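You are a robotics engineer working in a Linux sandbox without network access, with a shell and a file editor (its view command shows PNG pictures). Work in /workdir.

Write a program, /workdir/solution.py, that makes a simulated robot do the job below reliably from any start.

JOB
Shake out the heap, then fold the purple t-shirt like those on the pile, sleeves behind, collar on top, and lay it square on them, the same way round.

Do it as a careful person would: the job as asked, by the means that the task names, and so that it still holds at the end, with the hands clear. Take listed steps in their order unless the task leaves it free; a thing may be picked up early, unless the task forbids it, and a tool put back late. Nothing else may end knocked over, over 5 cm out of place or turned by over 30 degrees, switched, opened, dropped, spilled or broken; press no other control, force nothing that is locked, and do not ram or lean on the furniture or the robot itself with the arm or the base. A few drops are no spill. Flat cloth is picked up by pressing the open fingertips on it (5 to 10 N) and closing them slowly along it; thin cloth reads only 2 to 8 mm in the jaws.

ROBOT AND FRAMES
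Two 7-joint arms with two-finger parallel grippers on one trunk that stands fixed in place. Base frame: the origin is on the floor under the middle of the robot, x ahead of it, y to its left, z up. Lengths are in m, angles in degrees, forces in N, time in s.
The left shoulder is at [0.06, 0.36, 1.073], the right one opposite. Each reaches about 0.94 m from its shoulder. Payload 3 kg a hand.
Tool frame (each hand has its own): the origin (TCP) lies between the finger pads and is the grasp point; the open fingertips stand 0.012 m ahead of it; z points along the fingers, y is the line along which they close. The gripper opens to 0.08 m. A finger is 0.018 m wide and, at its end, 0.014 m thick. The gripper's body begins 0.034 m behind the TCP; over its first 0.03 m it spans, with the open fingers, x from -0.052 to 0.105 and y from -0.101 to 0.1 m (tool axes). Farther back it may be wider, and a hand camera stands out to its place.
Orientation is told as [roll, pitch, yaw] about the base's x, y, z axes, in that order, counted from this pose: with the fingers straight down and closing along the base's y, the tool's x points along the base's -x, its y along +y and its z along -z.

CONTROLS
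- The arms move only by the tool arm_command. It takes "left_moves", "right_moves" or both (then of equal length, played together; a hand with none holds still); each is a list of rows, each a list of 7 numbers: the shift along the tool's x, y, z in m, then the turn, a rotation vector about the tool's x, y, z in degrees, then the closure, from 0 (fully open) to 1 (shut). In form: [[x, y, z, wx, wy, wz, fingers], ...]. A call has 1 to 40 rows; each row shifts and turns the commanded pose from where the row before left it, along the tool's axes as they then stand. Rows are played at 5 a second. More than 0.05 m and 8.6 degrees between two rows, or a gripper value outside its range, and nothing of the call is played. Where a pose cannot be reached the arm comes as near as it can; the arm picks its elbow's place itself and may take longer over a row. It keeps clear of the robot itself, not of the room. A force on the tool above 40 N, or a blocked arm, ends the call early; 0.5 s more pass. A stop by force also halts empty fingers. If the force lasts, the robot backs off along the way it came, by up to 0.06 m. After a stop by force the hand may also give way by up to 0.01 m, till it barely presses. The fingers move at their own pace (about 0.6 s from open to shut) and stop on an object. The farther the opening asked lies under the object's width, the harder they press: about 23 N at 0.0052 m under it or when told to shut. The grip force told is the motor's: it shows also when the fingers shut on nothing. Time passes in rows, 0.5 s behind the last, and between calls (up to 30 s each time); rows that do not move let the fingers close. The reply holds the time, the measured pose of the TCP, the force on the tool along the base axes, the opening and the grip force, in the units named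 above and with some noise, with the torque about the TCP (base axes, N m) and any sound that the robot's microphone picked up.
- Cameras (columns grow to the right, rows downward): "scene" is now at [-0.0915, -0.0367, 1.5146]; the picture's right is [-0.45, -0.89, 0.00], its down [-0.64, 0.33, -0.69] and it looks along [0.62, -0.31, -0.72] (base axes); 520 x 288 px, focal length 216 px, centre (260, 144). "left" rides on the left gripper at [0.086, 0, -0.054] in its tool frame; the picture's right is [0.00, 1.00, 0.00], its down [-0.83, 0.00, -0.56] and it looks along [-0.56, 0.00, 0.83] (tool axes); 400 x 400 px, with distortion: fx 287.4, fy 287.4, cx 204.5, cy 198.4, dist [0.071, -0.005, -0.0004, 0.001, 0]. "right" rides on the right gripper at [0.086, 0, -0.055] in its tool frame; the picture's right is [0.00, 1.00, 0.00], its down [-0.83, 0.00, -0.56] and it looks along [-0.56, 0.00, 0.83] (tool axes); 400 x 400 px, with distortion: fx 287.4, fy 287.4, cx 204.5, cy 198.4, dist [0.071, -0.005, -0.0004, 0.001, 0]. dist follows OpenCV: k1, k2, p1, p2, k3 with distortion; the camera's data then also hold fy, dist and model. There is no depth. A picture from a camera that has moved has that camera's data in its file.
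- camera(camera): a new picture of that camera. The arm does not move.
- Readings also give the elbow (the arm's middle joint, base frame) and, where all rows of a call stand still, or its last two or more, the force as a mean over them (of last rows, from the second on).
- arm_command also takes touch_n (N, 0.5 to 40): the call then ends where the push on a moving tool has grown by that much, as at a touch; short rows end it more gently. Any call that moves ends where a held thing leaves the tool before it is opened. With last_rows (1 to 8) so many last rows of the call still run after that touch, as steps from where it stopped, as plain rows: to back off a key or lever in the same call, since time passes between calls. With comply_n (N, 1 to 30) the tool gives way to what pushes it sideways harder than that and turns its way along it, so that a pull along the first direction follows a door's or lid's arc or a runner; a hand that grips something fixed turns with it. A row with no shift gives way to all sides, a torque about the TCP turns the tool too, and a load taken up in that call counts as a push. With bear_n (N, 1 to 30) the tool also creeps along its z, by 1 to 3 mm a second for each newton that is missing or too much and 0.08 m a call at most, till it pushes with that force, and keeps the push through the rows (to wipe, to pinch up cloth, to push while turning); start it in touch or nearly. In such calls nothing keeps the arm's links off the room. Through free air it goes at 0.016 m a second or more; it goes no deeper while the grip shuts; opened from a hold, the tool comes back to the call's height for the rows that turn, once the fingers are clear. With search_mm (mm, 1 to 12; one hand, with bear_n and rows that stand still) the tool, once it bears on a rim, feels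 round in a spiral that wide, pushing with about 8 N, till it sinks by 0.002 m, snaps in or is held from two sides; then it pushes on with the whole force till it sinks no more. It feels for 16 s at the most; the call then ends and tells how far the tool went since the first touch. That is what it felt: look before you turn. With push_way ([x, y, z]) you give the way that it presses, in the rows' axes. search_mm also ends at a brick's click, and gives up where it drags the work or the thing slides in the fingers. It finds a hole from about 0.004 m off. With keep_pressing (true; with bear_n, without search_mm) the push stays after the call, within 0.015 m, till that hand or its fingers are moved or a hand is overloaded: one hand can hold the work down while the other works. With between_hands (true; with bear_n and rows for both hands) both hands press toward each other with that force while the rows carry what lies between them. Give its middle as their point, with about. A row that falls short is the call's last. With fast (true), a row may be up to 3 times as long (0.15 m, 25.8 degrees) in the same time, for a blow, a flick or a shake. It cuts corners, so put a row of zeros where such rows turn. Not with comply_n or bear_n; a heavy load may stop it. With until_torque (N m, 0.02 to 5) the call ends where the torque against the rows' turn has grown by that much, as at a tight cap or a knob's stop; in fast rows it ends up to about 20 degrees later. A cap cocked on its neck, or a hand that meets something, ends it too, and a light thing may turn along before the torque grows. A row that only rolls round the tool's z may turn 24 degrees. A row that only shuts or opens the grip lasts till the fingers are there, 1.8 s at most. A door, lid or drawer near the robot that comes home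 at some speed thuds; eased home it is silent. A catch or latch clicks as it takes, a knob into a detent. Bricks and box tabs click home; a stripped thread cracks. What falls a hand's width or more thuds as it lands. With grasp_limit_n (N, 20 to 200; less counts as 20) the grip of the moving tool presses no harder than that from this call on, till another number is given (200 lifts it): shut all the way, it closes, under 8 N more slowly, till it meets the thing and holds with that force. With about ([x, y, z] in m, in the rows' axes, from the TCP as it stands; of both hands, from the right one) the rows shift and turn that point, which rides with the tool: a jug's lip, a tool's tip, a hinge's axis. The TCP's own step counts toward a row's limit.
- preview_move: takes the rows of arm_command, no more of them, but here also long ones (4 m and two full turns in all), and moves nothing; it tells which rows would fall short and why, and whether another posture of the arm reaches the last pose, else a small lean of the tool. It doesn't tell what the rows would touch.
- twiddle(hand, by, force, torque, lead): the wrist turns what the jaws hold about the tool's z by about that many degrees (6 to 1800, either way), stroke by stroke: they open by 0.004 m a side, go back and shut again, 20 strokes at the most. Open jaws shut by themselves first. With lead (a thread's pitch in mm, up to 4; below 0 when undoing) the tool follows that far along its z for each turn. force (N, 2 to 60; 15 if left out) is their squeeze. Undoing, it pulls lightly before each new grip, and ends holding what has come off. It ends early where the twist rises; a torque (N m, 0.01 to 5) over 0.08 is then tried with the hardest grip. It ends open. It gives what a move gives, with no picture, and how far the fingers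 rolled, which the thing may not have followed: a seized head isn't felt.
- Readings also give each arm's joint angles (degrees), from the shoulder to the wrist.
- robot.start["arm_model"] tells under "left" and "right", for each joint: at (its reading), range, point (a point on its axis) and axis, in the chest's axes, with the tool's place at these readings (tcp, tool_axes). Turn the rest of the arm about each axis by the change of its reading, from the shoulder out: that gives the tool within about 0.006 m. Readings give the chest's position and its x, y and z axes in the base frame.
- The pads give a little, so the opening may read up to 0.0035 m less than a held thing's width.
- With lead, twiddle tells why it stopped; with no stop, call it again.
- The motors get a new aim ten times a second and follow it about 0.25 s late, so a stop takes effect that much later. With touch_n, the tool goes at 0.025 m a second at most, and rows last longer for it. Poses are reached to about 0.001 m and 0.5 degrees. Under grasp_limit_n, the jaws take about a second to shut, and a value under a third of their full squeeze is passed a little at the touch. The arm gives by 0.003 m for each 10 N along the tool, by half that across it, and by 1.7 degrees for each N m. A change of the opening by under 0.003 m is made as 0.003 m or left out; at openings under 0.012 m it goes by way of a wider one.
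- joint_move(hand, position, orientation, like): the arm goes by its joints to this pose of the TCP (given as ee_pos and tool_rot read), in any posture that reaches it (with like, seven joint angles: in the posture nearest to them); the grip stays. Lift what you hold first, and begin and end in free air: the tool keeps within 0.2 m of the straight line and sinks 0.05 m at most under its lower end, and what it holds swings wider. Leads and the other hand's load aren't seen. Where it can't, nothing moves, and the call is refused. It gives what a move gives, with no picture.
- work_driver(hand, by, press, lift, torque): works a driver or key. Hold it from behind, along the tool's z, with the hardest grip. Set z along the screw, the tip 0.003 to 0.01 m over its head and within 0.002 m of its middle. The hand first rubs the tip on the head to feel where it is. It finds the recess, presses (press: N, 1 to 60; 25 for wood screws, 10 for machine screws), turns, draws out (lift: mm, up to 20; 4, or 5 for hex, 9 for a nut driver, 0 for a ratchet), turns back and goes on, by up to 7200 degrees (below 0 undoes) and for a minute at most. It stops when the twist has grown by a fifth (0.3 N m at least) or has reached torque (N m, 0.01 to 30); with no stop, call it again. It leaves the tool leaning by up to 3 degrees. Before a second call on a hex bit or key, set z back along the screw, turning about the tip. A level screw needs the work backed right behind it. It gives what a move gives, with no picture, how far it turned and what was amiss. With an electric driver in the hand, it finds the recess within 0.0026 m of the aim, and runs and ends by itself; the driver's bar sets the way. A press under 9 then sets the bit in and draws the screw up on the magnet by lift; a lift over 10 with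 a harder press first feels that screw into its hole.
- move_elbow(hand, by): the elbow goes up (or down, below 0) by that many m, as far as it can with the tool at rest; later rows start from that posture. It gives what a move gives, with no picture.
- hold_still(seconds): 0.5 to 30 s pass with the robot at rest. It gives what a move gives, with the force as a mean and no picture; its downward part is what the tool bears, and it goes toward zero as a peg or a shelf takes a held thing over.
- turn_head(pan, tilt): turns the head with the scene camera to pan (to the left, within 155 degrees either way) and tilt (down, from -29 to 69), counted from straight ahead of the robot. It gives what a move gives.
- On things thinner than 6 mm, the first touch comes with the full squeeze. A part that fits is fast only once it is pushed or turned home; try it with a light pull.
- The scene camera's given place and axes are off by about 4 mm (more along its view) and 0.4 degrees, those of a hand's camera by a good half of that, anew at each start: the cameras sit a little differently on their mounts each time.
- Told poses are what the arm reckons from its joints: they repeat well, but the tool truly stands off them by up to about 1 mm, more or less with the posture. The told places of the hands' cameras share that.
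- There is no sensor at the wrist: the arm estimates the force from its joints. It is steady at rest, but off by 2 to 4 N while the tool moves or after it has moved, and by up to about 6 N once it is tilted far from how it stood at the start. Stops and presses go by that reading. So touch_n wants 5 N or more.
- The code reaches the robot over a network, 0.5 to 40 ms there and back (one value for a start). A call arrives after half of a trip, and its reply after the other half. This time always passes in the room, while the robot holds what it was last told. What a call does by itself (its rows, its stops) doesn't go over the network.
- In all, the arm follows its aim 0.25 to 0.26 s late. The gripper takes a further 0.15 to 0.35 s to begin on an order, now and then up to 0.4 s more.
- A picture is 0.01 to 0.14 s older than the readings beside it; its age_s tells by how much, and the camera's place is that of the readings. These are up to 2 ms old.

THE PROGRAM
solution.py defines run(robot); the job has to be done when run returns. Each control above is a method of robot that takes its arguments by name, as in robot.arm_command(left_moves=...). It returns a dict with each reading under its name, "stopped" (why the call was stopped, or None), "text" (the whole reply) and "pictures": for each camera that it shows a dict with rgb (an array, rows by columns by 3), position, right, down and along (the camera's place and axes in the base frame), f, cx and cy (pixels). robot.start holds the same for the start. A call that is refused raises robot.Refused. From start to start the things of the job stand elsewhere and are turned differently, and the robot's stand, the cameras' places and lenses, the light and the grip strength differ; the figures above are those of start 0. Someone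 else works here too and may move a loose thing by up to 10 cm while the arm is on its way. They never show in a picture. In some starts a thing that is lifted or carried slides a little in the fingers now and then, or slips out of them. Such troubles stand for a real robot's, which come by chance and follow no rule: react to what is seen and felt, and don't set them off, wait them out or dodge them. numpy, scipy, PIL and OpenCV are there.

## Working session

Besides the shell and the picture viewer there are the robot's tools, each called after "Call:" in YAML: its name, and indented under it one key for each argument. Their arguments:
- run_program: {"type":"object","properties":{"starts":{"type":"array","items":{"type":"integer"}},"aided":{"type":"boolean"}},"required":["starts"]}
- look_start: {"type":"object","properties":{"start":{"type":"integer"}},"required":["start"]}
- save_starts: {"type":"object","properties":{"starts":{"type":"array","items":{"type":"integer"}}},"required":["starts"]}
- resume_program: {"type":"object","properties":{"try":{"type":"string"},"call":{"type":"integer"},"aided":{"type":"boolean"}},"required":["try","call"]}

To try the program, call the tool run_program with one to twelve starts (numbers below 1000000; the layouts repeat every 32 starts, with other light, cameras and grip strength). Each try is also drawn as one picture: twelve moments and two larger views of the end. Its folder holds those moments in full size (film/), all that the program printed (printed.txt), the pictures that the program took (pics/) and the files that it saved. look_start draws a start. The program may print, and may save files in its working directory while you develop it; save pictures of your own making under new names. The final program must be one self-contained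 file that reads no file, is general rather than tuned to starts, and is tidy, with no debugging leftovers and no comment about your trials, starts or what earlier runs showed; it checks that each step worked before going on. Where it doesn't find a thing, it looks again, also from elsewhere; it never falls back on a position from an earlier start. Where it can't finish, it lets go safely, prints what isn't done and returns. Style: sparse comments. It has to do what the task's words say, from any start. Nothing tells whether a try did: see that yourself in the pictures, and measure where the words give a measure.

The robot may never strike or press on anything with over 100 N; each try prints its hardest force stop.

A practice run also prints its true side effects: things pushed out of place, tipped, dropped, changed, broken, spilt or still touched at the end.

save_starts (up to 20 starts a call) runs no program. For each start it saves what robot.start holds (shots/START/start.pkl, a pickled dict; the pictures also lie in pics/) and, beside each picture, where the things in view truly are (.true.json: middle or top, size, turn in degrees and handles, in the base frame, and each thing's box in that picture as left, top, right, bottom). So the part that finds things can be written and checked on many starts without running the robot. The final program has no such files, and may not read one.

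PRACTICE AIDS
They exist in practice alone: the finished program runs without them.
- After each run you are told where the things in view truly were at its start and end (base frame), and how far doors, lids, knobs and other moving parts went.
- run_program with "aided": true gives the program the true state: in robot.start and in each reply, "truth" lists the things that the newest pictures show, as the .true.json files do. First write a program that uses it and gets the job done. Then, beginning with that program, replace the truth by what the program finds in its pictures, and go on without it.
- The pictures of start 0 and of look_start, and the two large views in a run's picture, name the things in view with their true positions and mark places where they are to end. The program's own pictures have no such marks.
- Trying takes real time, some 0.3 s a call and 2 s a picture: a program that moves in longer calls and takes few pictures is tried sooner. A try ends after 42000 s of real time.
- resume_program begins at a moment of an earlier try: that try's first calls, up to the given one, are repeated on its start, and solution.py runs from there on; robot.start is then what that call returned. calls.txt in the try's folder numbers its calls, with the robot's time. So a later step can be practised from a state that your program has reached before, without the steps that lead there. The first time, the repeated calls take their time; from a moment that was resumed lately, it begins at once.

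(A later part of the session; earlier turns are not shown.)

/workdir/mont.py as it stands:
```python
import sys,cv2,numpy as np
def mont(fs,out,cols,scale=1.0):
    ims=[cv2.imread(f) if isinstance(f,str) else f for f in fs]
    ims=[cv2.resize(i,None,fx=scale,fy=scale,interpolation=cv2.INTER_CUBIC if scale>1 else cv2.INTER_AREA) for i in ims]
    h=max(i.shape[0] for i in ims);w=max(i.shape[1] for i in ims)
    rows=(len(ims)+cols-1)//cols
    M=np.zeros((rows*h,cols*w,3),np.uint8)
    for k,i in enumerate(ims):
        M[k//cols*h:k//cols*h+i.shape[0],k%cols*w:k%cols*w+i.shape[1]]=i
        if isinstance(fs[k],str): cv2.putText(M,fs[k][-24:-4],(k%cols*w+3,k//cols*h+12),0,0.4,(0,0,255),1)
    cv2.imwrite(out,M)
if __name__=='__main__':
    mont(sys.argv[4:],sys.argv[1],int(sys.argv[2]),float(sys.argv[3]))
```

View /tmp/m.png

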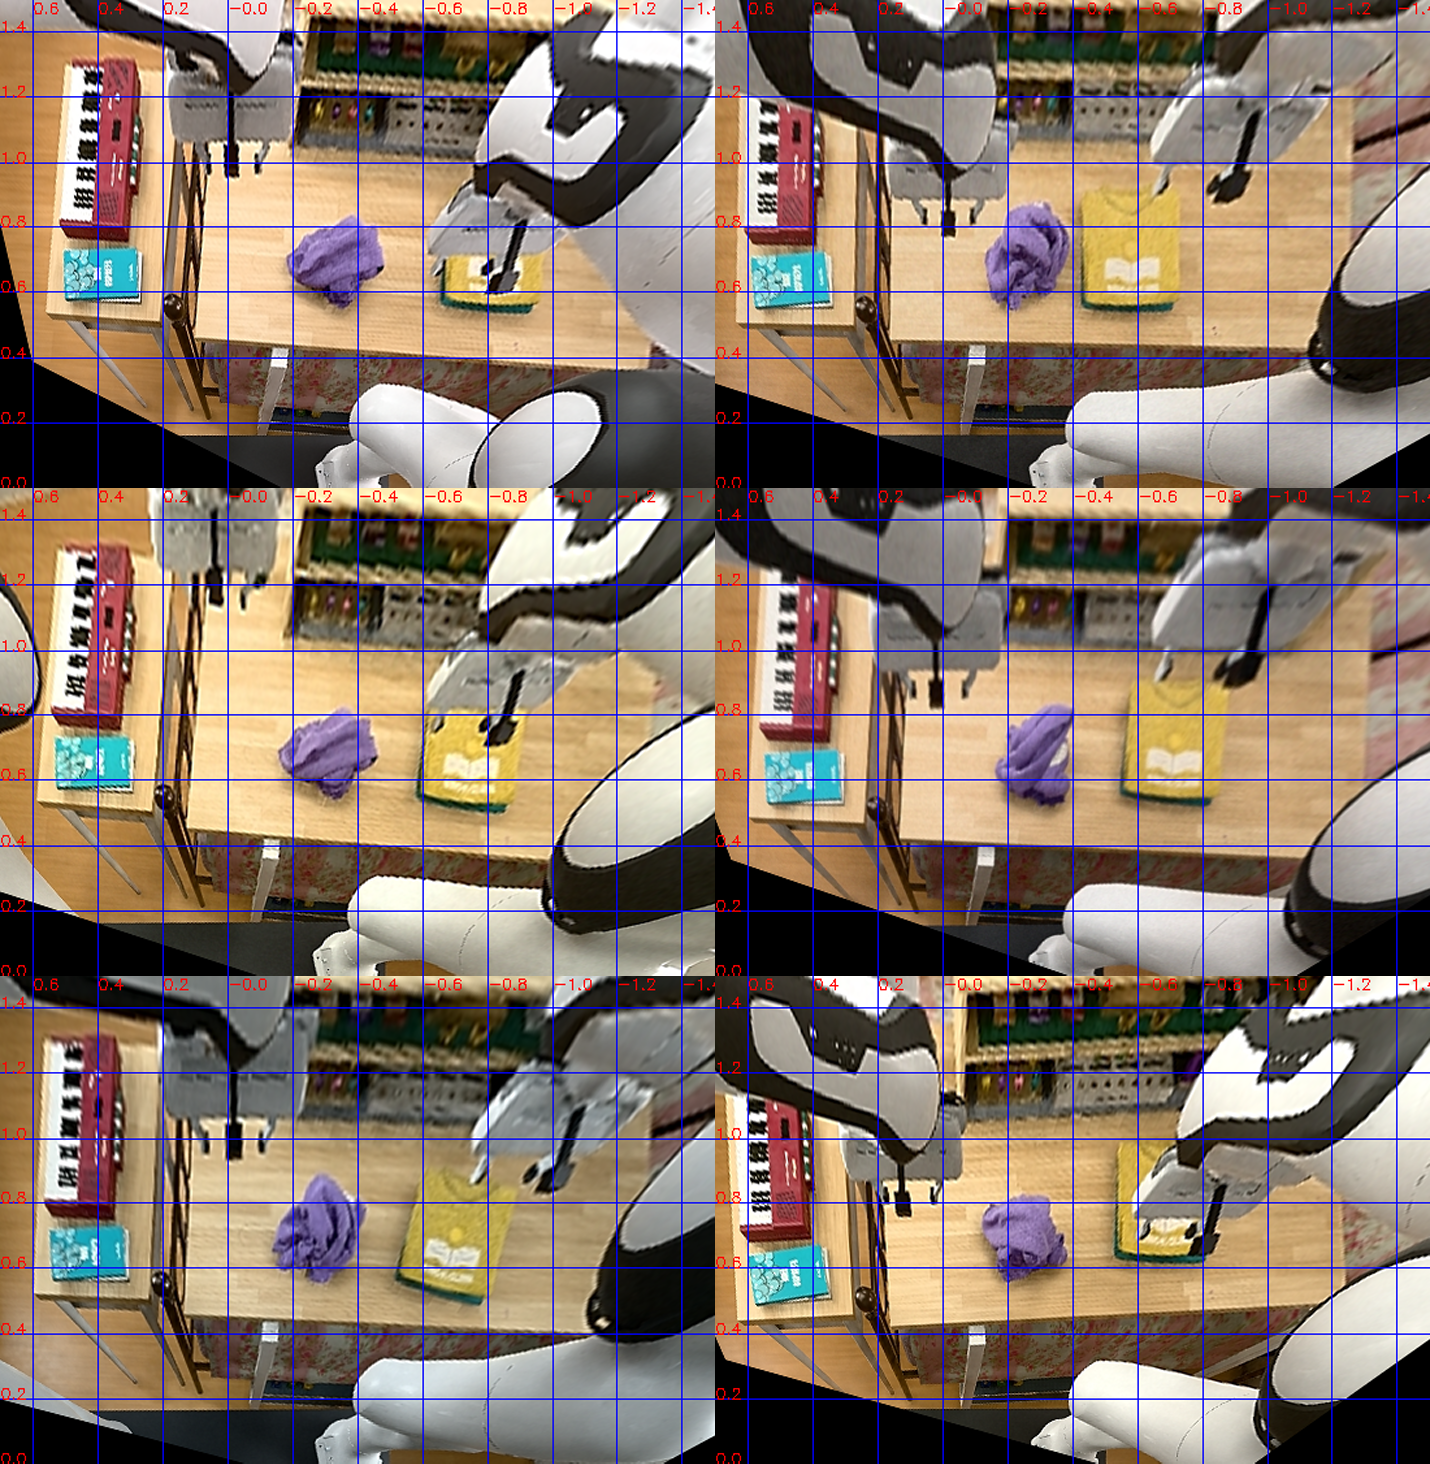

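```bash
cd /workdir; which gcc g++ cc clang tcc rustc go; python3 -V; python3 -c "
import pkgutil
print([m.name for m in pkgutil.iter_modules() if 'site-packages' in str(m.module_finder) or 'dist-packages' in str(m.module_finder)])"; lscpu | head -20
mkdir -p dev; cat > dev/base.py <<'E'
import numpy as np
import cv2
from scipy import ndimage
from scipy.spatial.transform import Rotation as Rot

HANDS = ("left", "right")
DOWN = np.diag([-1.0, 1.0, -1.0])
UP = np.array([0.0, 0.0, 1.0])


def unit(v):
    v = np.asarray(v, float)
    return v / (np.linalg.norm(v) + 1e-12)


def frame(fingers, closing):
    z = unit(fingers)
    y = unit(np.asarray(closing, float) - z * np.dot(closing, z))
    return np.column_stack([np.cross(y, z), y, z])


def rpy(roll=0, pitch=0, yaw=0):
    return Rot.from_euler("xyz", [roll, pitch, yaw], degrees=True).as_matrix() @ DOWN


def project(pic, points):
    d = np.asarray(points, float) - pic["position"]
    z = np.maximum(d @ pic["along"], 1e-3)
    x, y = d @ pic["right"] / z, d @ pic["down"] / z
    if "dist" in pic:
        k1, k2, p1, p2, _ = pic["dist"]
        r = np.minimum(x * x + y * y, 3.0)
        k = 1 + k1 * r + k2 * r * r
        x, y = x * k + 2 * p1 * x * y + p2 * (r + 2 * x * x), y * k + p1 * (r + 2 * y * y) + 2 * p2 * x * y
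    return np.stack([pic["cx"] + pic["f"] * x, pic["cy"] + pic.get("fy", pic["f"]) * y], -1)


def rays(pic, pixels):
    uv = np.asarray(pixels, float).reshape(-1, 1, 2)
    K = np.array([[pic["f"], 0, pic["cx"]], [0, pic.get("fy", pic["f"]), pic["cy"]], [0, 0, 1]])
    n = cv2.undistortPoints(uv, K, np.asarray(pic.get("dist", np.zeros(5)), float)).reshape(-1, 2)
    d = n[:, :1] * pic["right"] + n[:, 1:] * pic["down"] + pic["along"]
    return d / np.linalg.norm(d, axis=1, keepdims=True)


def on_plane(pic, pixels, z):
    d = rays(pic, pixels)
    return pic["position"] + d * ((z - pic["position"][2]) / d[:, 2:])


class Arms:
    def __init__(self, robot):
        self.robot = robot
        self.state = dict(robot.start)
        self.closure = {h: 1.0 if self.width(h) < 0.03 else 0.0 for h in HANDS}

    def note(self, reply):
        self.state.update(reply)
        return reply

    def pos(self, hand):
        return np.array(self.state[hand + "_ee_pos"], float)

    def rot(self, hand):
        return rpy(*self.state[hand + "_tool_rot"])

    def width(self, hand):
        return self.state[hand + "_width"]

    def force(self, hand):
        return np.array(self.state[hand + "_contact_force"], float)

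    def look(self, camera):
        return self.note(self.robot.camera(camera=camera))["pictures"][camera]

    def play(self, tracks, **options):
        rows = {}
        for hand, track in tracks.items():
            p, R = self.pos(hand), self.rot(hand)
            rows[hand] = []
            for q, S, closure in track:
                turn = Rot.from_matrix(R.T @ S).as_rotvec(degrees=True)
                rows[hand].append([*map(float, R.T @ (q - p)), *map(float, turn), float(closure)])
                p, R = q, S
                self.closure[hand] = closure
        count = len(next(iter(rows.values())))
        for i in range(0, count, 40):
            reply = self.note(self.robot.arm_command(**{h + "_moves": r[i:i + 40] for h, r in rows.items()}, **options))
            if reply["stopped"]:
                print("stopped", reply["stopped"])
                break
        return reply

    def move(self, speed=0.22, spin=40.0, rows=1, options=None, **goals):
        full = {}
        for hand, goal in goals.items():
            p, R, c = (list(goal) + [None, None])[:3]
            p0, R0, c0 = self.pos(hand), self.rot(hand), self.closure[hand]
            p = p0 if p is None else np.asarray(p, float)
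            w = np.zeros(3) if R is None else Rot.from_matrix(R0.T @ R).as_rotvec()
            full[hand] = p0, R0, c0, p, w, c0 if c is None else c
            rows = max(rows, 5 * np.linalg.norm(p - p0) / speed, 5 * np.degrees(np.linalg.norm(w)) / spin)
        n = int(np.ceil(rows))
        tracks = {h: [(p0 + (p - p0) * s, R0 @ Rot.from_rotvec(w * s).as_matrix(), c0 + (c - c0) * s)
                      for s in np.arange(1, n + 1) / n] for h, (p0, R0, c0, p, w, c) in full.items()}
        return self.play(tracks, **(options or {}))
E
cat > dev/e1.py <<'E'

import time
def run(robot):
    A = Arms(robot)
    T0=time.time()
    def say(t):
        print('==',t,'real %.1f'%(time.time()-T0)); print(A.state['text']); print([x for x in A.state.get('truth',[]) if 'purple' in x['name']])
    th=[t for t in robot.start['truth'] if 'purple' in t['name']][0]
    c=np.array(th['centre'])
    A.move(left=([0.45,0.25,1.2],DOWN),right=([c[0],c[1],1.0],DOWN)); say('above')
    A.look('scene');A.look('right'); say('pics')
    A.move(right=([c[0],c[1],0.81],DOWN),speed=0.15); say('down')
    A.move(right=(None,None,1.0),rows=5); say('closed')
    A.look('right')
    A.move(right=([0.6,-0.2,1.3],DOWN)); say('lift')
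    A.look('scene')
    A.move(right=([0.6,-0.15,1.65],rpy(0,-90,0))); say('lift2')
    A.note(robot.turn_head(pan=-10,tilt=25)); say('head')
    A.look('scene');A.look('right');say('end')
E
cat dev/base.py dev/e1.py > solution.py
```

```text
Python 3.13.15
['OpenGL', 'PIL', 'absl', 'etils', 'fsspec', 'glfw', 'importlib_resources', 'mujoco', 'numpy', 'scipy', 'typing_extensions', 'zipp']
which: no gcc in (/usr/local/sbin:/usr/local/bin:/usr/sbin:/usr/bin:/sbin:/bin)
which: no g++ in (/usr/local/sbin:/usr/local/bin:/usr/sbin:/usr/bin:/sbin:/bin)
which: no cc in (/usr/local/sbin:/usr/local/bin:/usr/sbin:/usr/bin:/sbin:/bin)
which: no clang in (/usr/local/sbin:/usr/local/bin:/usr/sbin:/usr/bin:/sbin:/bin)
which: no tcc in (/usr/local/sbin:/usr/local/bin:/usr/sbin:/usr/bin:/sbin:/bin)
which: no rustc in (/usr/local/sbin:/usr/local/bin:/usr/sbin:/usr/bin:/sbin:/bin)
which: no go in (/usr/local/sbin:/usr/local/bin:/usr/sbin:/usr/bin:/sbin:/bin)
bash: lscpu: command not found
```

Call:
run_program:
  starts: [0]
  aided: true

```text
start 0: the program ran to its end; ended at 21 s after 12 calls; force stops 0; side effects: club tee is still touched; picture: runs/004_start0/film.png
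truly, at the start (base frame, m): purple t-shirt middle [0.658, -0.323, 0.787], its own corners (two of the hem, then the upper outer ends) [[0.717, -0.422, 0.746], [0.702, -0.36, 0.745], [0.769, -0.252, 0.755], [0.734, -0.335, 0.745]], the middle of its top edge [0.642, -0.247, 0.767], 13% lying open
truly, at the end (base frame, m): purple t-shirt middle [0.621, -0.142, 1.436], its own corners (two of the hem, then the upper outer ends) [[0.644, -0.063, 1.224], [0.63, -0.139, 1.099], [0.623, -0.11, 1.272], [0.698, -0.163, 1.532]], the middle of its top edge [0.648, -0.124, 1.581], 8% lying open
3, -0.2]
left_ft_torque: [0.04, 0.04, -0.03]
left_width: 0.0802
left_grip_force: 0.0
left_joint angles: [19.0, -27.9, -2.5, 127.6, -1.2, 80.2, 17.0]
left_elbow: [-0.01, 0.388, 1.3911]
right_ee_pos: [0.5998, -0.148, 1.6501]
right_tool_rot: [-1.4, -89.7, 1.5]
right_contact_force: [-1.8, 0.0, -1.2]
right_ft_torque: [-0.17, 0.03, -0.35]
right_width: 0.0084
right_grip_force: 11.0
right_joint angles: [-15.4, -13.4, 30.9, 84.5, -38.4, 24.0, 43.0]
right_elbow: [0.0669, -0.3179, 1.397]
right joints allow a turn about the tool's z of: [130.0, -260.0]
chest position: [0.0, -0.0003, 1.0729]
chest axes: [[1.0, 0.0, 0.0], [0.0, 1.0, 0.0], [0.0, 0.0, 1.0]]
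head pan, tilt: [-26.8, 46.1]
[{'name': 'purple t-shirt', 'centre': [0.622, -0.141, 1.436], 'corners': [[0.696, -0.184, 1.565], [0.671, -0.057, 1.219], [0.51, -0.112, 1.313], [0.594, -0.239, 1.153]], 'top_z': 1.708, 'own_corners': [[0.646, -0.056, 1.226], [0.633, -0.132, 1.1], [0.625, -0.105, 1.273], [0.696, -0.16, 1.532]], 'lies_open': 0.08, 'neck': [0.647, -0.123, 1.581]}]
== head real 220.9
time: 21.1
left_ee_pos: [0.4504, 0.2488, 1.2001]
left_tool_rot: [0.0, 0.0, 0.0]
left_contact_force: [1.2, -0.3, -0.3]
left_ft_torque: [0.04, 0.03, -0.02]
left_width: 0.0802
left_grip_force: 0.0
left_joint angles: [19.0, -27.9, -2.5, 127.6, -1.2, 80.3, 17.0]
left_elbow: [-0.01, 0.388, 1.3911]
right_ee_pos: [0.6002, -0.1481, 1.6496]
right_tool_rot: [-104.6, -89.8, 104.7]
right_contact_force: [-1.5, 0.0, -0.9]
right_ft_torque: [-0.22, -0.02, -0.29]
right_width: 0.0084
right_grip_force: 11.0
right_joint angles: [-15.6, -13.5, 30.9, 84.8, -38.9, 23.4, 43.4]
right_elbow: [0.0669, -0.3179, 1.397]
chest position: [0.0, -0.0002, 1.0729]
chest axes: [[1.0, 0.0, 0.0], [0.0, 1.0, 0.0], [0.0, 0.0, 1.0]]
head pan, tilt: [-10.0, 25.0]
[{'name': 'purple t-shirt', 'centre': [0.621, -0.142, 1.436], 'corners': [[0.696, -0.186, 1.552], [0.669, -0.063, 1.218], [0.509, -0.106, 1.313], [0.573, -0.229, 1.146]], 'top_z': 1.708, 'own_corners': [[0.644, -0.063, 1.224], [0.63, -0.137, 1.099], [0.623, -0.11, 1.272], [0.697, -0.163, 1.532]], 'lies_open': 0.08, 'neck': [0.648, -0.124, 1.581]}]
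== end real 222.7
taken
[{'name': 'purple t-shirt', 'centre': [0.621, -0.142, 1.436], 'corners': [[0.696, -0.186, 1.552], [0.669, -0.063, 1.218], [0.509, -0.106, 1.313], [0.573, -0.23, 1.146]], 'top_z': 1.708, 'own_corners': [[0.644, -0.063, 1.224], [0.63, -0.138, 1.099], [0.623, -0.11, 1.272], [0.698, -0.163, 1.532]], 'lies_open': 0.08, 'neck': [0.648, -0.124, 1.581]}]
```

View /workdir/runs/004_start0/film.png

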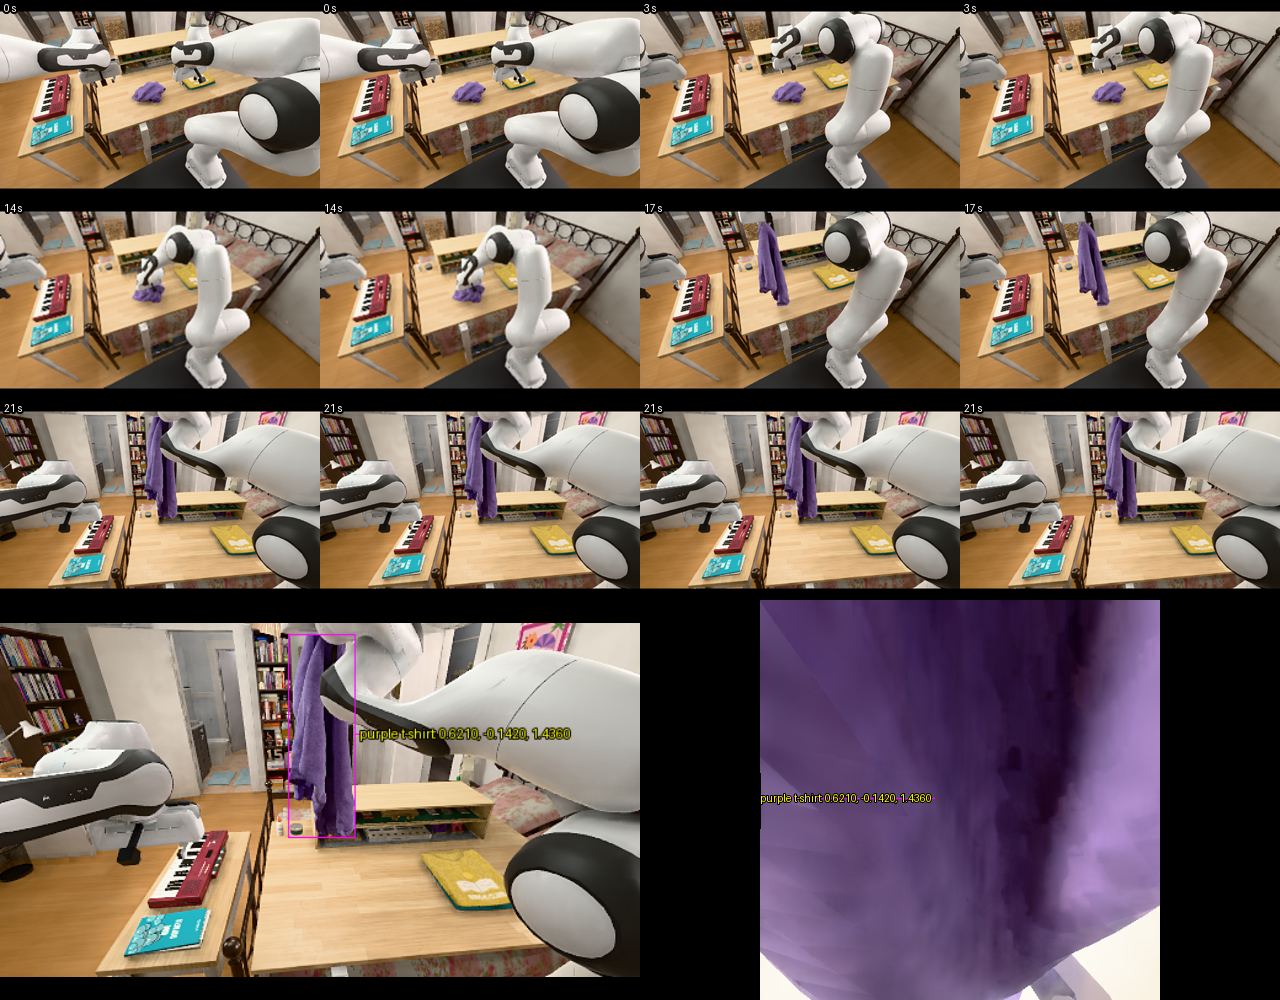

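View /tmp/m.png

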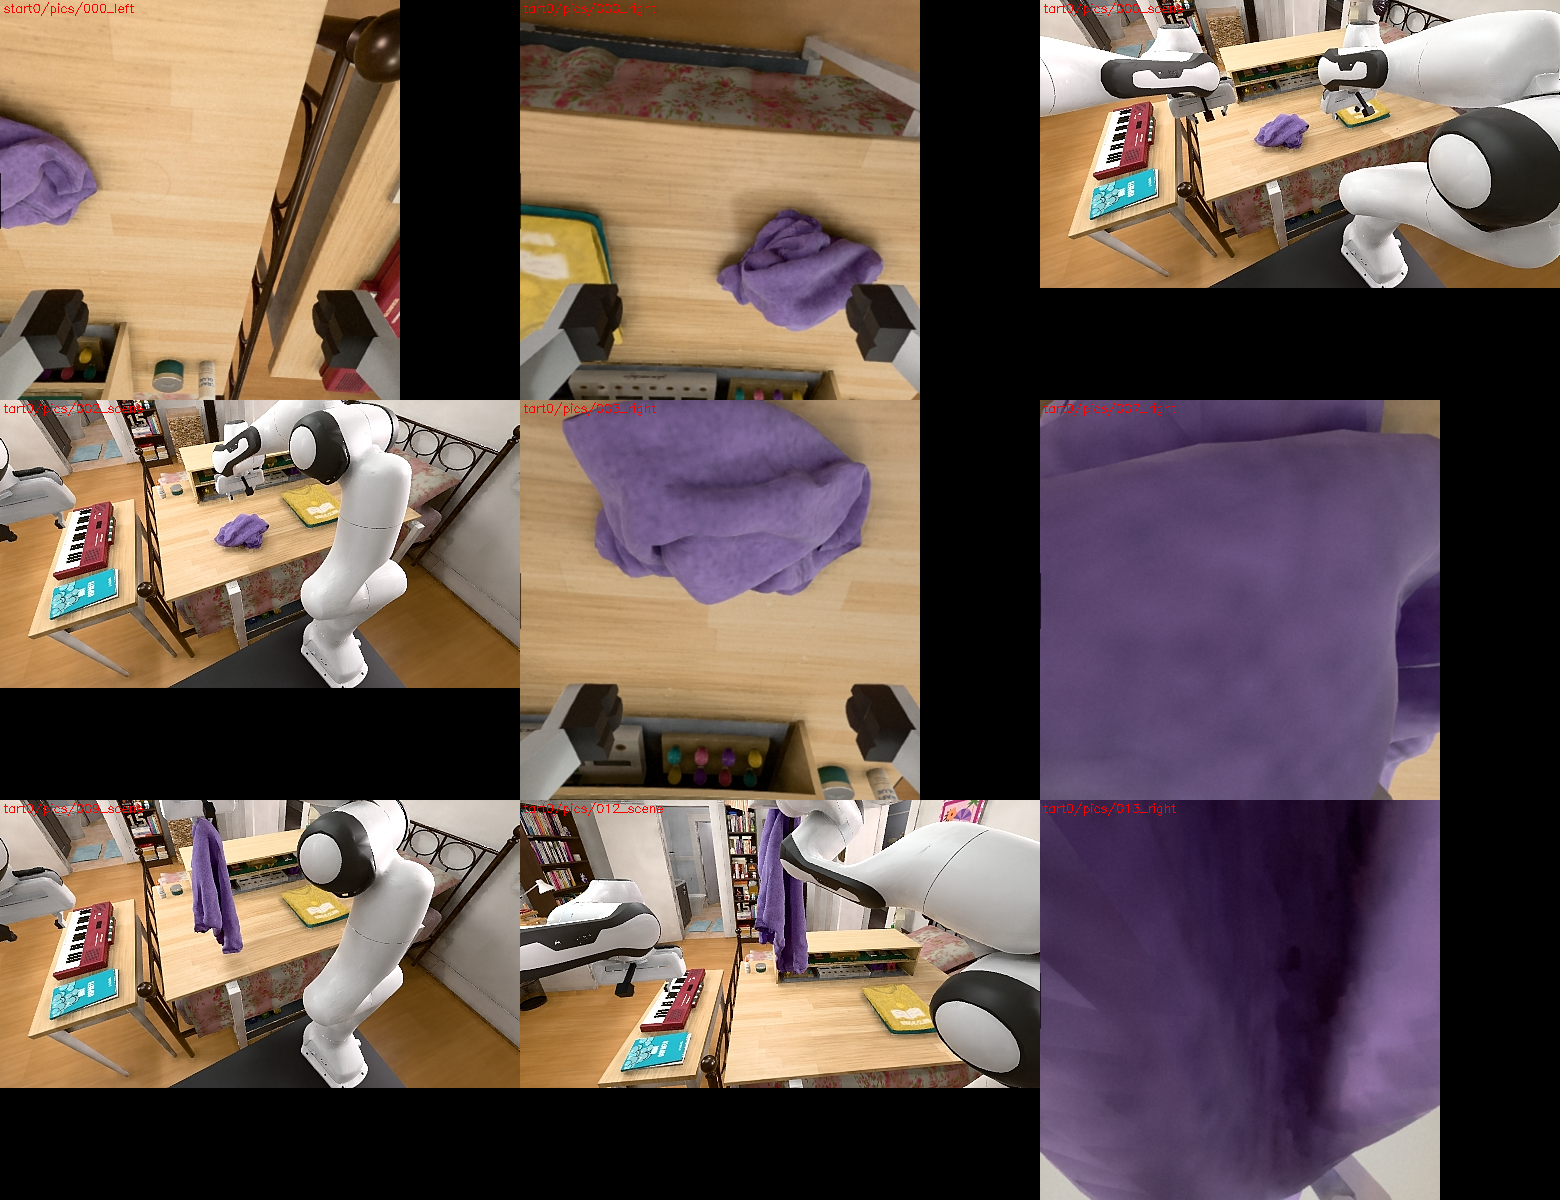

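```bash
cd /workdir; cat > dev/col.py <<'E'
import pickle,numpy as np,cv2,json,sys
sys.path.insert(0,'/workdir')
from mont import mont
ims=[]
for i in range(32):
    d=pickle.load(open(f'shots/{i}/start.pkl','rb'))
    o=[]
    for c in ('scene','right','left'):
        rgb=d['pictures'][c]['rgb']
        t=[t for t in json.load(open(f'shots/{i}/pics/000_{c}.true.json'))['things'] if 'purple' in t['name']]
        if not t: continue
        l,tp,r,b=t[0]['box']
        h=cv2.cvtColor(cv2.GaussianBlur(rgb,(3,3),0),cv2.COLOR_RGB2HSV)[tp:b,l:r].reshape(-1,3)
        h=h[(h[:,0]>100)&(h[:,0]<165)&(h[:,1]>40)]
        if len(h)>50:o.append((c[0],np.percentile(h[:,0],[2,50,95]).astype(int).tolist(),np.percentile(h[:,1],[5,50]).astype(int).tolist()))
    print(i,o)
E
python3 dev/col.py; sed -n 1,30p runs/004_start0/printed.txt | cut -c1-300
```

```text
0 [('s', [132, 134, 149], [63, 90]), ('r', [134, 137, 146], [64, 87])]
1 [('s', [133, 136, 149], [56, 82]), ('r', [136, 139, 146], [62, 80])]
2 [('s', [125, 126, 133], [56, 94]), ('r', [105, 129, 134], [62, 97])]
3 [('s', [135, 137, 154], [50, 75]), ('r', [132, 135, 143], [59, 83])]
4 [('s', [127, 129, 137], [58, 101]), ('r', [116, 126, 130], [75, 109])]
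5 [('s', [128, 131, 139], [58, 91]), ('r', [143, 149, 157], [66, 86])]
6 [('s', [132, 134, 147], [56, 89]), ('r', [128, 131, 137], [67, 95])]
7 [('s', [134, 137, 150], [54, 77]), ('r', [133, 138, 147], [59, 86])]
8 [('s', [130, 132, 142], [49, 83]), ('r', [128, 130, 134], [65, 88])]
9 [('s', [127, 128, 137], [56, 94]), ('r', [126, 129, 132], [75, 92])]
10 [('s', [135, 137, 151], [52, 77]), ('r', [134, 137, 146], [59, 83])]
11 [('s', [125, 126, 131], [62, 89]), ('r', [130, 133, 139], [65, 84])]
== above real 1.9
time: 2.9
left_ee_pos: [0.4504, 0.249, 1.2]
left_tool_rot: [0.0, 0.0, 0.0]
left_contact_force: [0.4, -0.8, -0.7]
left_ft_torque: [0.06, 0.05, -0.09]
left_width: 0.0802
left_grip_force: 0.2
left_joint angles: [19.0, -27.8, -2.5, 127.6, -1.2, 80.2, 17.0]
left_elbow: [-0.0091, 0.3879, 1.3911]
right_ee_pos: [0.6577, -0.3226, 1.0]
right_tool_rot: [-0.2, -0.1, -0.2]
right_contact_force: [-1.1, -0.6, 0.9]
right_ft_torque: [-0.1, 0.07, -0.06]
right_width: 0.0802
right_grip_force: 0.0
right_joint angles: [-10.0, 13.1, 14.4, 112.8, -4.2, 54.5, 6.7]
right_elbow: [0.211, -0.3659, 1.3632]
left joints allow a turn about the tool's z of: [290.0, -110.0]
right joints allow a turn about the tool's z of: [110.0, -220.0]
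chest position: [-0.0001, -0.0001, 1.0729]
chest axes: [[1.0, 0.0, 0.0001], [0.0, 1.0, -0.0001], [-0.0001, 0.0001, 1.0]]
head pan, tilt: [-26.8, 46.1]
[{'name': 'purple t-shirt', 'centre': [0.658, -0.323, 0.787], 'corners': [[0.772, -0.241, 0.75], [0.629, -0.199, 0.763], [0.583, -0.422, 0.826], [0.713, -0.462, 0.752]], 'top_z': 0.885, 'own_corners': [[0.717, -0.422, 0.746], [0.702, -0.36, 0.745], [0.769, -0.252, 0.755], [0.734, -0.335, 0.745]], 'l
== pics real 2.7
taken
[{'name': 'purple t-shirt', 'centre': [0.658, -0.323, 0.787], 'corners': [[0.772, -0.241, 0.75], [0.629, -0.199, 0.763], [0.583, -0.422, 0.826], [0.713, -0.462, 0.752]], 'top_z': 0.885, 'own_corners': [[0.717, -0.422, 0.746], [0.702, -0.36, 0.745], [0.769, -0.252, 0.755], [0.734, -0.335, 0.745]], 'l
== down real 14.1
time: 4.9
left_ee_pos: [0.4502, 0.249, 1.2002]Traceback (most recent call last):
  File "/workdir/dev/col.py", line 12, in <module>
    l,tp,r,b=t[0]['box']
             ~~~~^^^^^^^
KeyError: 'box'
```

```bash
cd /workdir; cat > dev/base.py <<'E'
import numpy as np
import cv2
from scipy import ndimage
from scipy.spatial.transform import Rotation as Rot

HANDS = ("left", "right")
OTHER = {"left": "right", "right": "left"}
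SIDE = {"left": 1.0, "right": -1.0}
SHOULDER = {h: np.array([0.06, 0.36 * SIDE[h], 1.073]) for h in HANDS}
DOWN = np.diag([-1.0, 1.0, -1.0])
UP = np.array([0.0, 0.0, 1.0])
TIP = 0.012


def unit(v):
    v = np.asarray(v, float)
    return v / (np.linalg.norm(v) + 1e-12)


def at(xy, z):
    return np.array([xy[0], xy[1], z], float)


def way(degrees):
    return np.array([np.cos(np.radians(degrees)), np.sin(np.radians(degrees))])


def bearing(v):
    return float(np.degrees(np.arctan2(v[1], v[0])))


def wrap(degrees):
    return (degrees + 180.0) % 360.0 - 180.0


def rpy(roll=0, pitch=0, yaw=0):
    return Rot.from_euler("xyz", [roll, pitch, yaw], degrees=True).as_matrix() @ DOWN


def aim(heading, tilt=0.0, roll=0.0):
    """Fingers raised by tilt from straight down toward heading, then rolled about themselves."""
    return Rot.from_euler("zyz", [roll, -tilt, heading], degrees=True).as_matrix() @ DOWN


def azimuth(hand, p):
    return bearing(np.asarray(p)[:2] - SHOULDER[hand][:2])


def project(pic, points):
    d = np.asarray(points, float) - pic["position"]
    z = np.maximum(d @ pic["along"], 1e-3)
    x, y = d @ pic["right"] / z, d @ pic["down"] / z
    if "dist" in pic:
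        k1, k2, p1, p2, _ = pic["dist"]
        r = np.minimum(x * x + y * y, 3.0)
        k = 1 + k1 * r + k2 * r * r
        x, y = x * k + 2 * p1 * x * y + p2 * (r + 2 * x * x), y * k + p1 * (r + 2 * y * y) + 2 * p2 * x * y
    return np.stack([pic["cx"] + pic["f"] * x, pic["cy"] + pic.get("fy", pic["f"]) * y], -1)


def rays(pic, pixels):
    uv = np.asarray(pixels, float).reshape(-1, 1, 2)
    K = np.array([[pic["f"], 0, pic["cx"]], [0, pic.get("fy", pic["f"]), pic["cy"]], [0, 0, 1]])
    n = cv2.undistortPoints(uv, K, np.asarray(pic.get("dist", np.zeros(5)), float)).reshape(-1, 2)
    d = n[:, :1] * pic["right"] + n[:, 1:] * pic["down"] + pic["along"]
    return d / np.linalg.norm(d, axis=1, keepdims=True)


def on_plane(pic, pixels, point, normal=UP):
    d = rays(pic, pixels)
    return pic["position"] + d * (np.dot(point - pic["position"], normal) / (d @ normal))[:, None]


def purple(rgb):
    r, g, b = np.moveaxis(cv2.GaussianBlur(rgb, (3, 3), 0).astype(np.float32) + 4, -1, 0)
    return (b > 1.13 * g) & (r > 0.98 * g) & (r < 1.15 * b)


def largest(mask):
    labels, n = ndimage.label(mask)
    if n == 0:
        return mask
    return labels == 1 + np.argmax(np.bincount(labels.ravel())[1:])


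def pixels(mask):
    return np.argwhere(mask)[:, ::-1].astype(float)


class Arms:
    def __init__(self, robot):
        self.robot = robot
        self.state = dict(robot.start)
        self.closure = {h: 1.0 if self.width(h) < 0.03 else 0.0 for h in HANDS}

    def note(self, reply):
        self.state.update(reply)
        return reply

    def pos(self, hand):
        return np.array(self.state[hand + "_ee_pos"], float)

    def rot(self, hand):
        return rpy(*self.state[hand + "_tool_rot"])

    def width(self, hand):
        return self.state[hand + "_width"]

    def force(self, hand):
        return np.array(self.state[hand + "_contact_force"], float)

    def look(self, camera):
        return self.note(self.robot.camera(camera=camera))["pictures"][camera]

    def play(self, tracks, **options):
        rows = {}
        for hand, track in tracks.items():
            p, R = self.pos(hand), self.rot(hand)
            rows[hand] = []
            for q, S, closure in track:
                turn = Rot.from_matrix(R.T @ S).as_rotvec(degrees=True)
                rows[hand].append([*map(float, R.T @ (q - p)), *map(float, turn), float(np.clip(closure, 0, 1))])
                if np.linalg.norm(q - p) > 0.049 or np.linalg.norm(turn) > 8.5:
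                    options["fast"] = True
                p, R = q, S
                self.closure[hand] = closure
        count = len(next(iter(rows.values())))
        for i in range(0, count, 40):
            reply = self.note(self.robot.arm_command(**{h + "_moves": r[i:i + 40] for h, r in rows.items()}, **options))
            if reply["stopped"]:
                print("stopped", reply["stopped"])
                break
        return reply

    def path(self, *legs, **options):
        """Each leg gives (position, rotation, closure) for its hands; None keeps what was."""
        hands = [h for h in HANDS if any(h in leg for leg in legs)]
        now = {h: (self.pos(h), self.rot(h), self.closure[h]) for h in hands}
        tracks = {h: [] for h in hands}
        for leg in legs:
            count, steps = leg.get("rows", 1), {}
            for h in hands:
                p, R, c = (list(leg.get(h, ())) + [None] * 3)[:3]
                p0, R0, c0 = now[h]
                shift = np.zeros(3) if p is None else np.asarray(p, float) - p0
                turn = np.zeros(3) if R is None else Rot.from_matrix(R0.T @ R).as_rotvec()
                steps[h] = shift, turn, 0.0 if c is None else c - c0
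                count = max(count, 5 * np.linalg.norm(shift) / leg.get("speed", 0.4),
                            5 * np.degrees(np.linalg.norm(turn)) / leg.get("spin", 75.0))
            n = int(np.ceil(count))
            share = np.arange(1, n + 1) / n
            eased = share - leg.get("ease", 0.6) * np.sin(2 * np.pi * share) / (2 * np.pi)
            for h, (shift, turn, shut) in steps.items():
                p0, R0, c0 = now[h]
                tracks[h] += [(p0 + shift * s, R0 @ Rot.from_rotvec(turn * s).as_matrix(), c0 + shut * t)
                              for s, t in zip(eased, share)]
                now[h] = tracks[h][-1]
        return self.play(tracks, **options)

    def move(self, **leg):
        return self.path(leg)
E
cat > dev/dbg.py <<'E'

import time
T0=time.time()
def say(A,t):
    s=A.state
    print('== %s real %.0f sim %.1f'%(t,time.time()-T0,s['time']))
    for h in HANDS:
        print('   ',h[0],s[h+'_ee_pos'],s[h+'_tool_rot'],'F',s[h+'_contact_force'],'w',s[h+'_width'],s[h+'_grip_force'],'q',s[h+'_joint angles'])
    for l in s['text'].split('\n'):
        if not l.startswith(('left','right','chest','head','time','taken')): print('    !',l)
def truth(A):
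    for x in A.state.get('truth',[]):
        if 'purple' in x['name']:
            print('    T',x.get('own_corners'),'neck',x.get('neck'),'open',x.get('lies_open'),{k:v for k,v in x.items() if k not in ('name','centre','corners','top_z','own_corners','lies_open','neck','box')})
            return x
E
cat > dev/e2.py <<'E'

def run(robot):
    print('wall',time.time())
    A = Arms(robot)
    c=np.array(truth(A)['centre'])
    A.note(robot.turn_head(pan=-8,tilt=32))
    spot=np.array([0.54,c[1]+0.28])
    A.move(left=(at(spot,0.80),aim(-45,0),1.0),right=(at(c,0.98),DOWN)); 
    A.path(dict(left=(at(spot,0.73),),speed=0.05,ease=0),touch_n=6); say(A,'touch')
    zt=A.pos('left')[2]-TIP+0.0003*A.force('left')[2]
    print('table',zt)
    park={h:(np.array([0.42,0.34*SIDE[h]-0.06,1.05]),aim(-40*SIDE[h],0),0.0) for h in HANDS}
    A.path(dict(left=(at(spot,1.0),)),dict(left=park['left']))
    A.move(right=(at(c,zt+0.06),))
    A.move(right=(at(c,zt+0.05),None,1.0),rows=6); say(A,'closed')
    hold='right'
    for k in range(2):
        free=OTHER[hold]
        top=np.array([0.52,-0.04,1.79 if k else 1.6])
        Rt=aim(azimuth(hold,top),100 if k else 70)
        sh=[dict(speed=0.6,ease=0,**{hold:(top-UP*d,)}) for d in (0.12,0,0.12,0)]
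        A.path({hold:(at(A.pos(hold),1.05),),free:park[free]},{hold:(top,Rt)},*sh,dict(rows=3)); say(A,'hang')
        pic=A.look('scene');truth(A)
        m=largest(purple(pic['rgb']))
        P=on_plane(pic,pixels(m),top,np.array([1.,0,0]))
        low=P[np.argmin(P[:,2])]; L=top[2]-low[2]; print('low',low,'L',L)
        d=unit([-0.25,SIDE[hold]])
        land=np.array([0.56,-0.10-0.04*SIDE[hold]])
        p1=at(land,min(zt+L+0.03,1.72));p2=at(land+d*0.33,zt+L-0.22)
        head=bearing(d)
        view=at(land-d*0.13,zt+0.22)
        A.path({hold:(p1,aim(azimuth(hold,p1),90 if k else 50))},{hold:(p2,aim(azimuth(hold,p2),50)),free:(view,aim(head-SIDE[hold]*15,0)),'speed':0.3}); say(A,'laid')
        A.look('scene');truth(A)
        pic=A.look(free)
        m=largest(purple(pic['rgb']))
        px=pixels(m); px=px[rays(pic,px)[:,2]<-0.3]
        P=on_plane(pic,px,UP*(zt+0.008))[:,:2]
        s=P@d
        tip=P[s<s.min()+0.006].mean(0)
        near=P[np.linalg.norm(P-tip,axis=1)<0.06]
        inward=unit(near.mean(0)-tip)
        g=tip+inward*0.022
        hd=head+np.clip(wrap(bearing(inward)-head),-40,40)
        print('tip',tip,'inward',inward,hd)
        A.path({free:(at(g,zt+0.08),aim(hd,0))},{free:(at(g,zt+TIP+0.003),),'speed':0.15}); say(A,'down')
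        A.look(free)
        A.path({free:(None,None,1.0),'rows':6},bear_n=6); say(A,'pinched')
        A.look(free)
        if k==0:
            A.path({hold:(None,aim(azimuth(hold,p2),30),0.0),free:(at(g,zt+0.1),)},{'rows':2,hold:(p2+[0,0,0.02],)});say(A,'released')
            A.look('scene');truth(A)
            hold=free
    A.path({free:(at(g,1.0),)},{h:(np.array([0.55,-0.1+0.38*SIDE[h],1.45]),aim(-45*SIDE[h],45)) for h in HANDS}); say(A,'spread')
    A.look('scene');truth(A)
    for w in (0.42,0.45,0.47,0.49):
        A.path({h:(np.array([0.55,-0.1+w*SIDE[h],1.45]),) for h in HANDS}); say(A,'spread')
        A.look('scene');truth(A)
        if A.force('right')[1]-A.force('left')[1]>8: break
    print('wall',time.time())
E
cat dev/base.py dev/dbg.py dev/e2.py > solution.py
```

```text
(no output)
```

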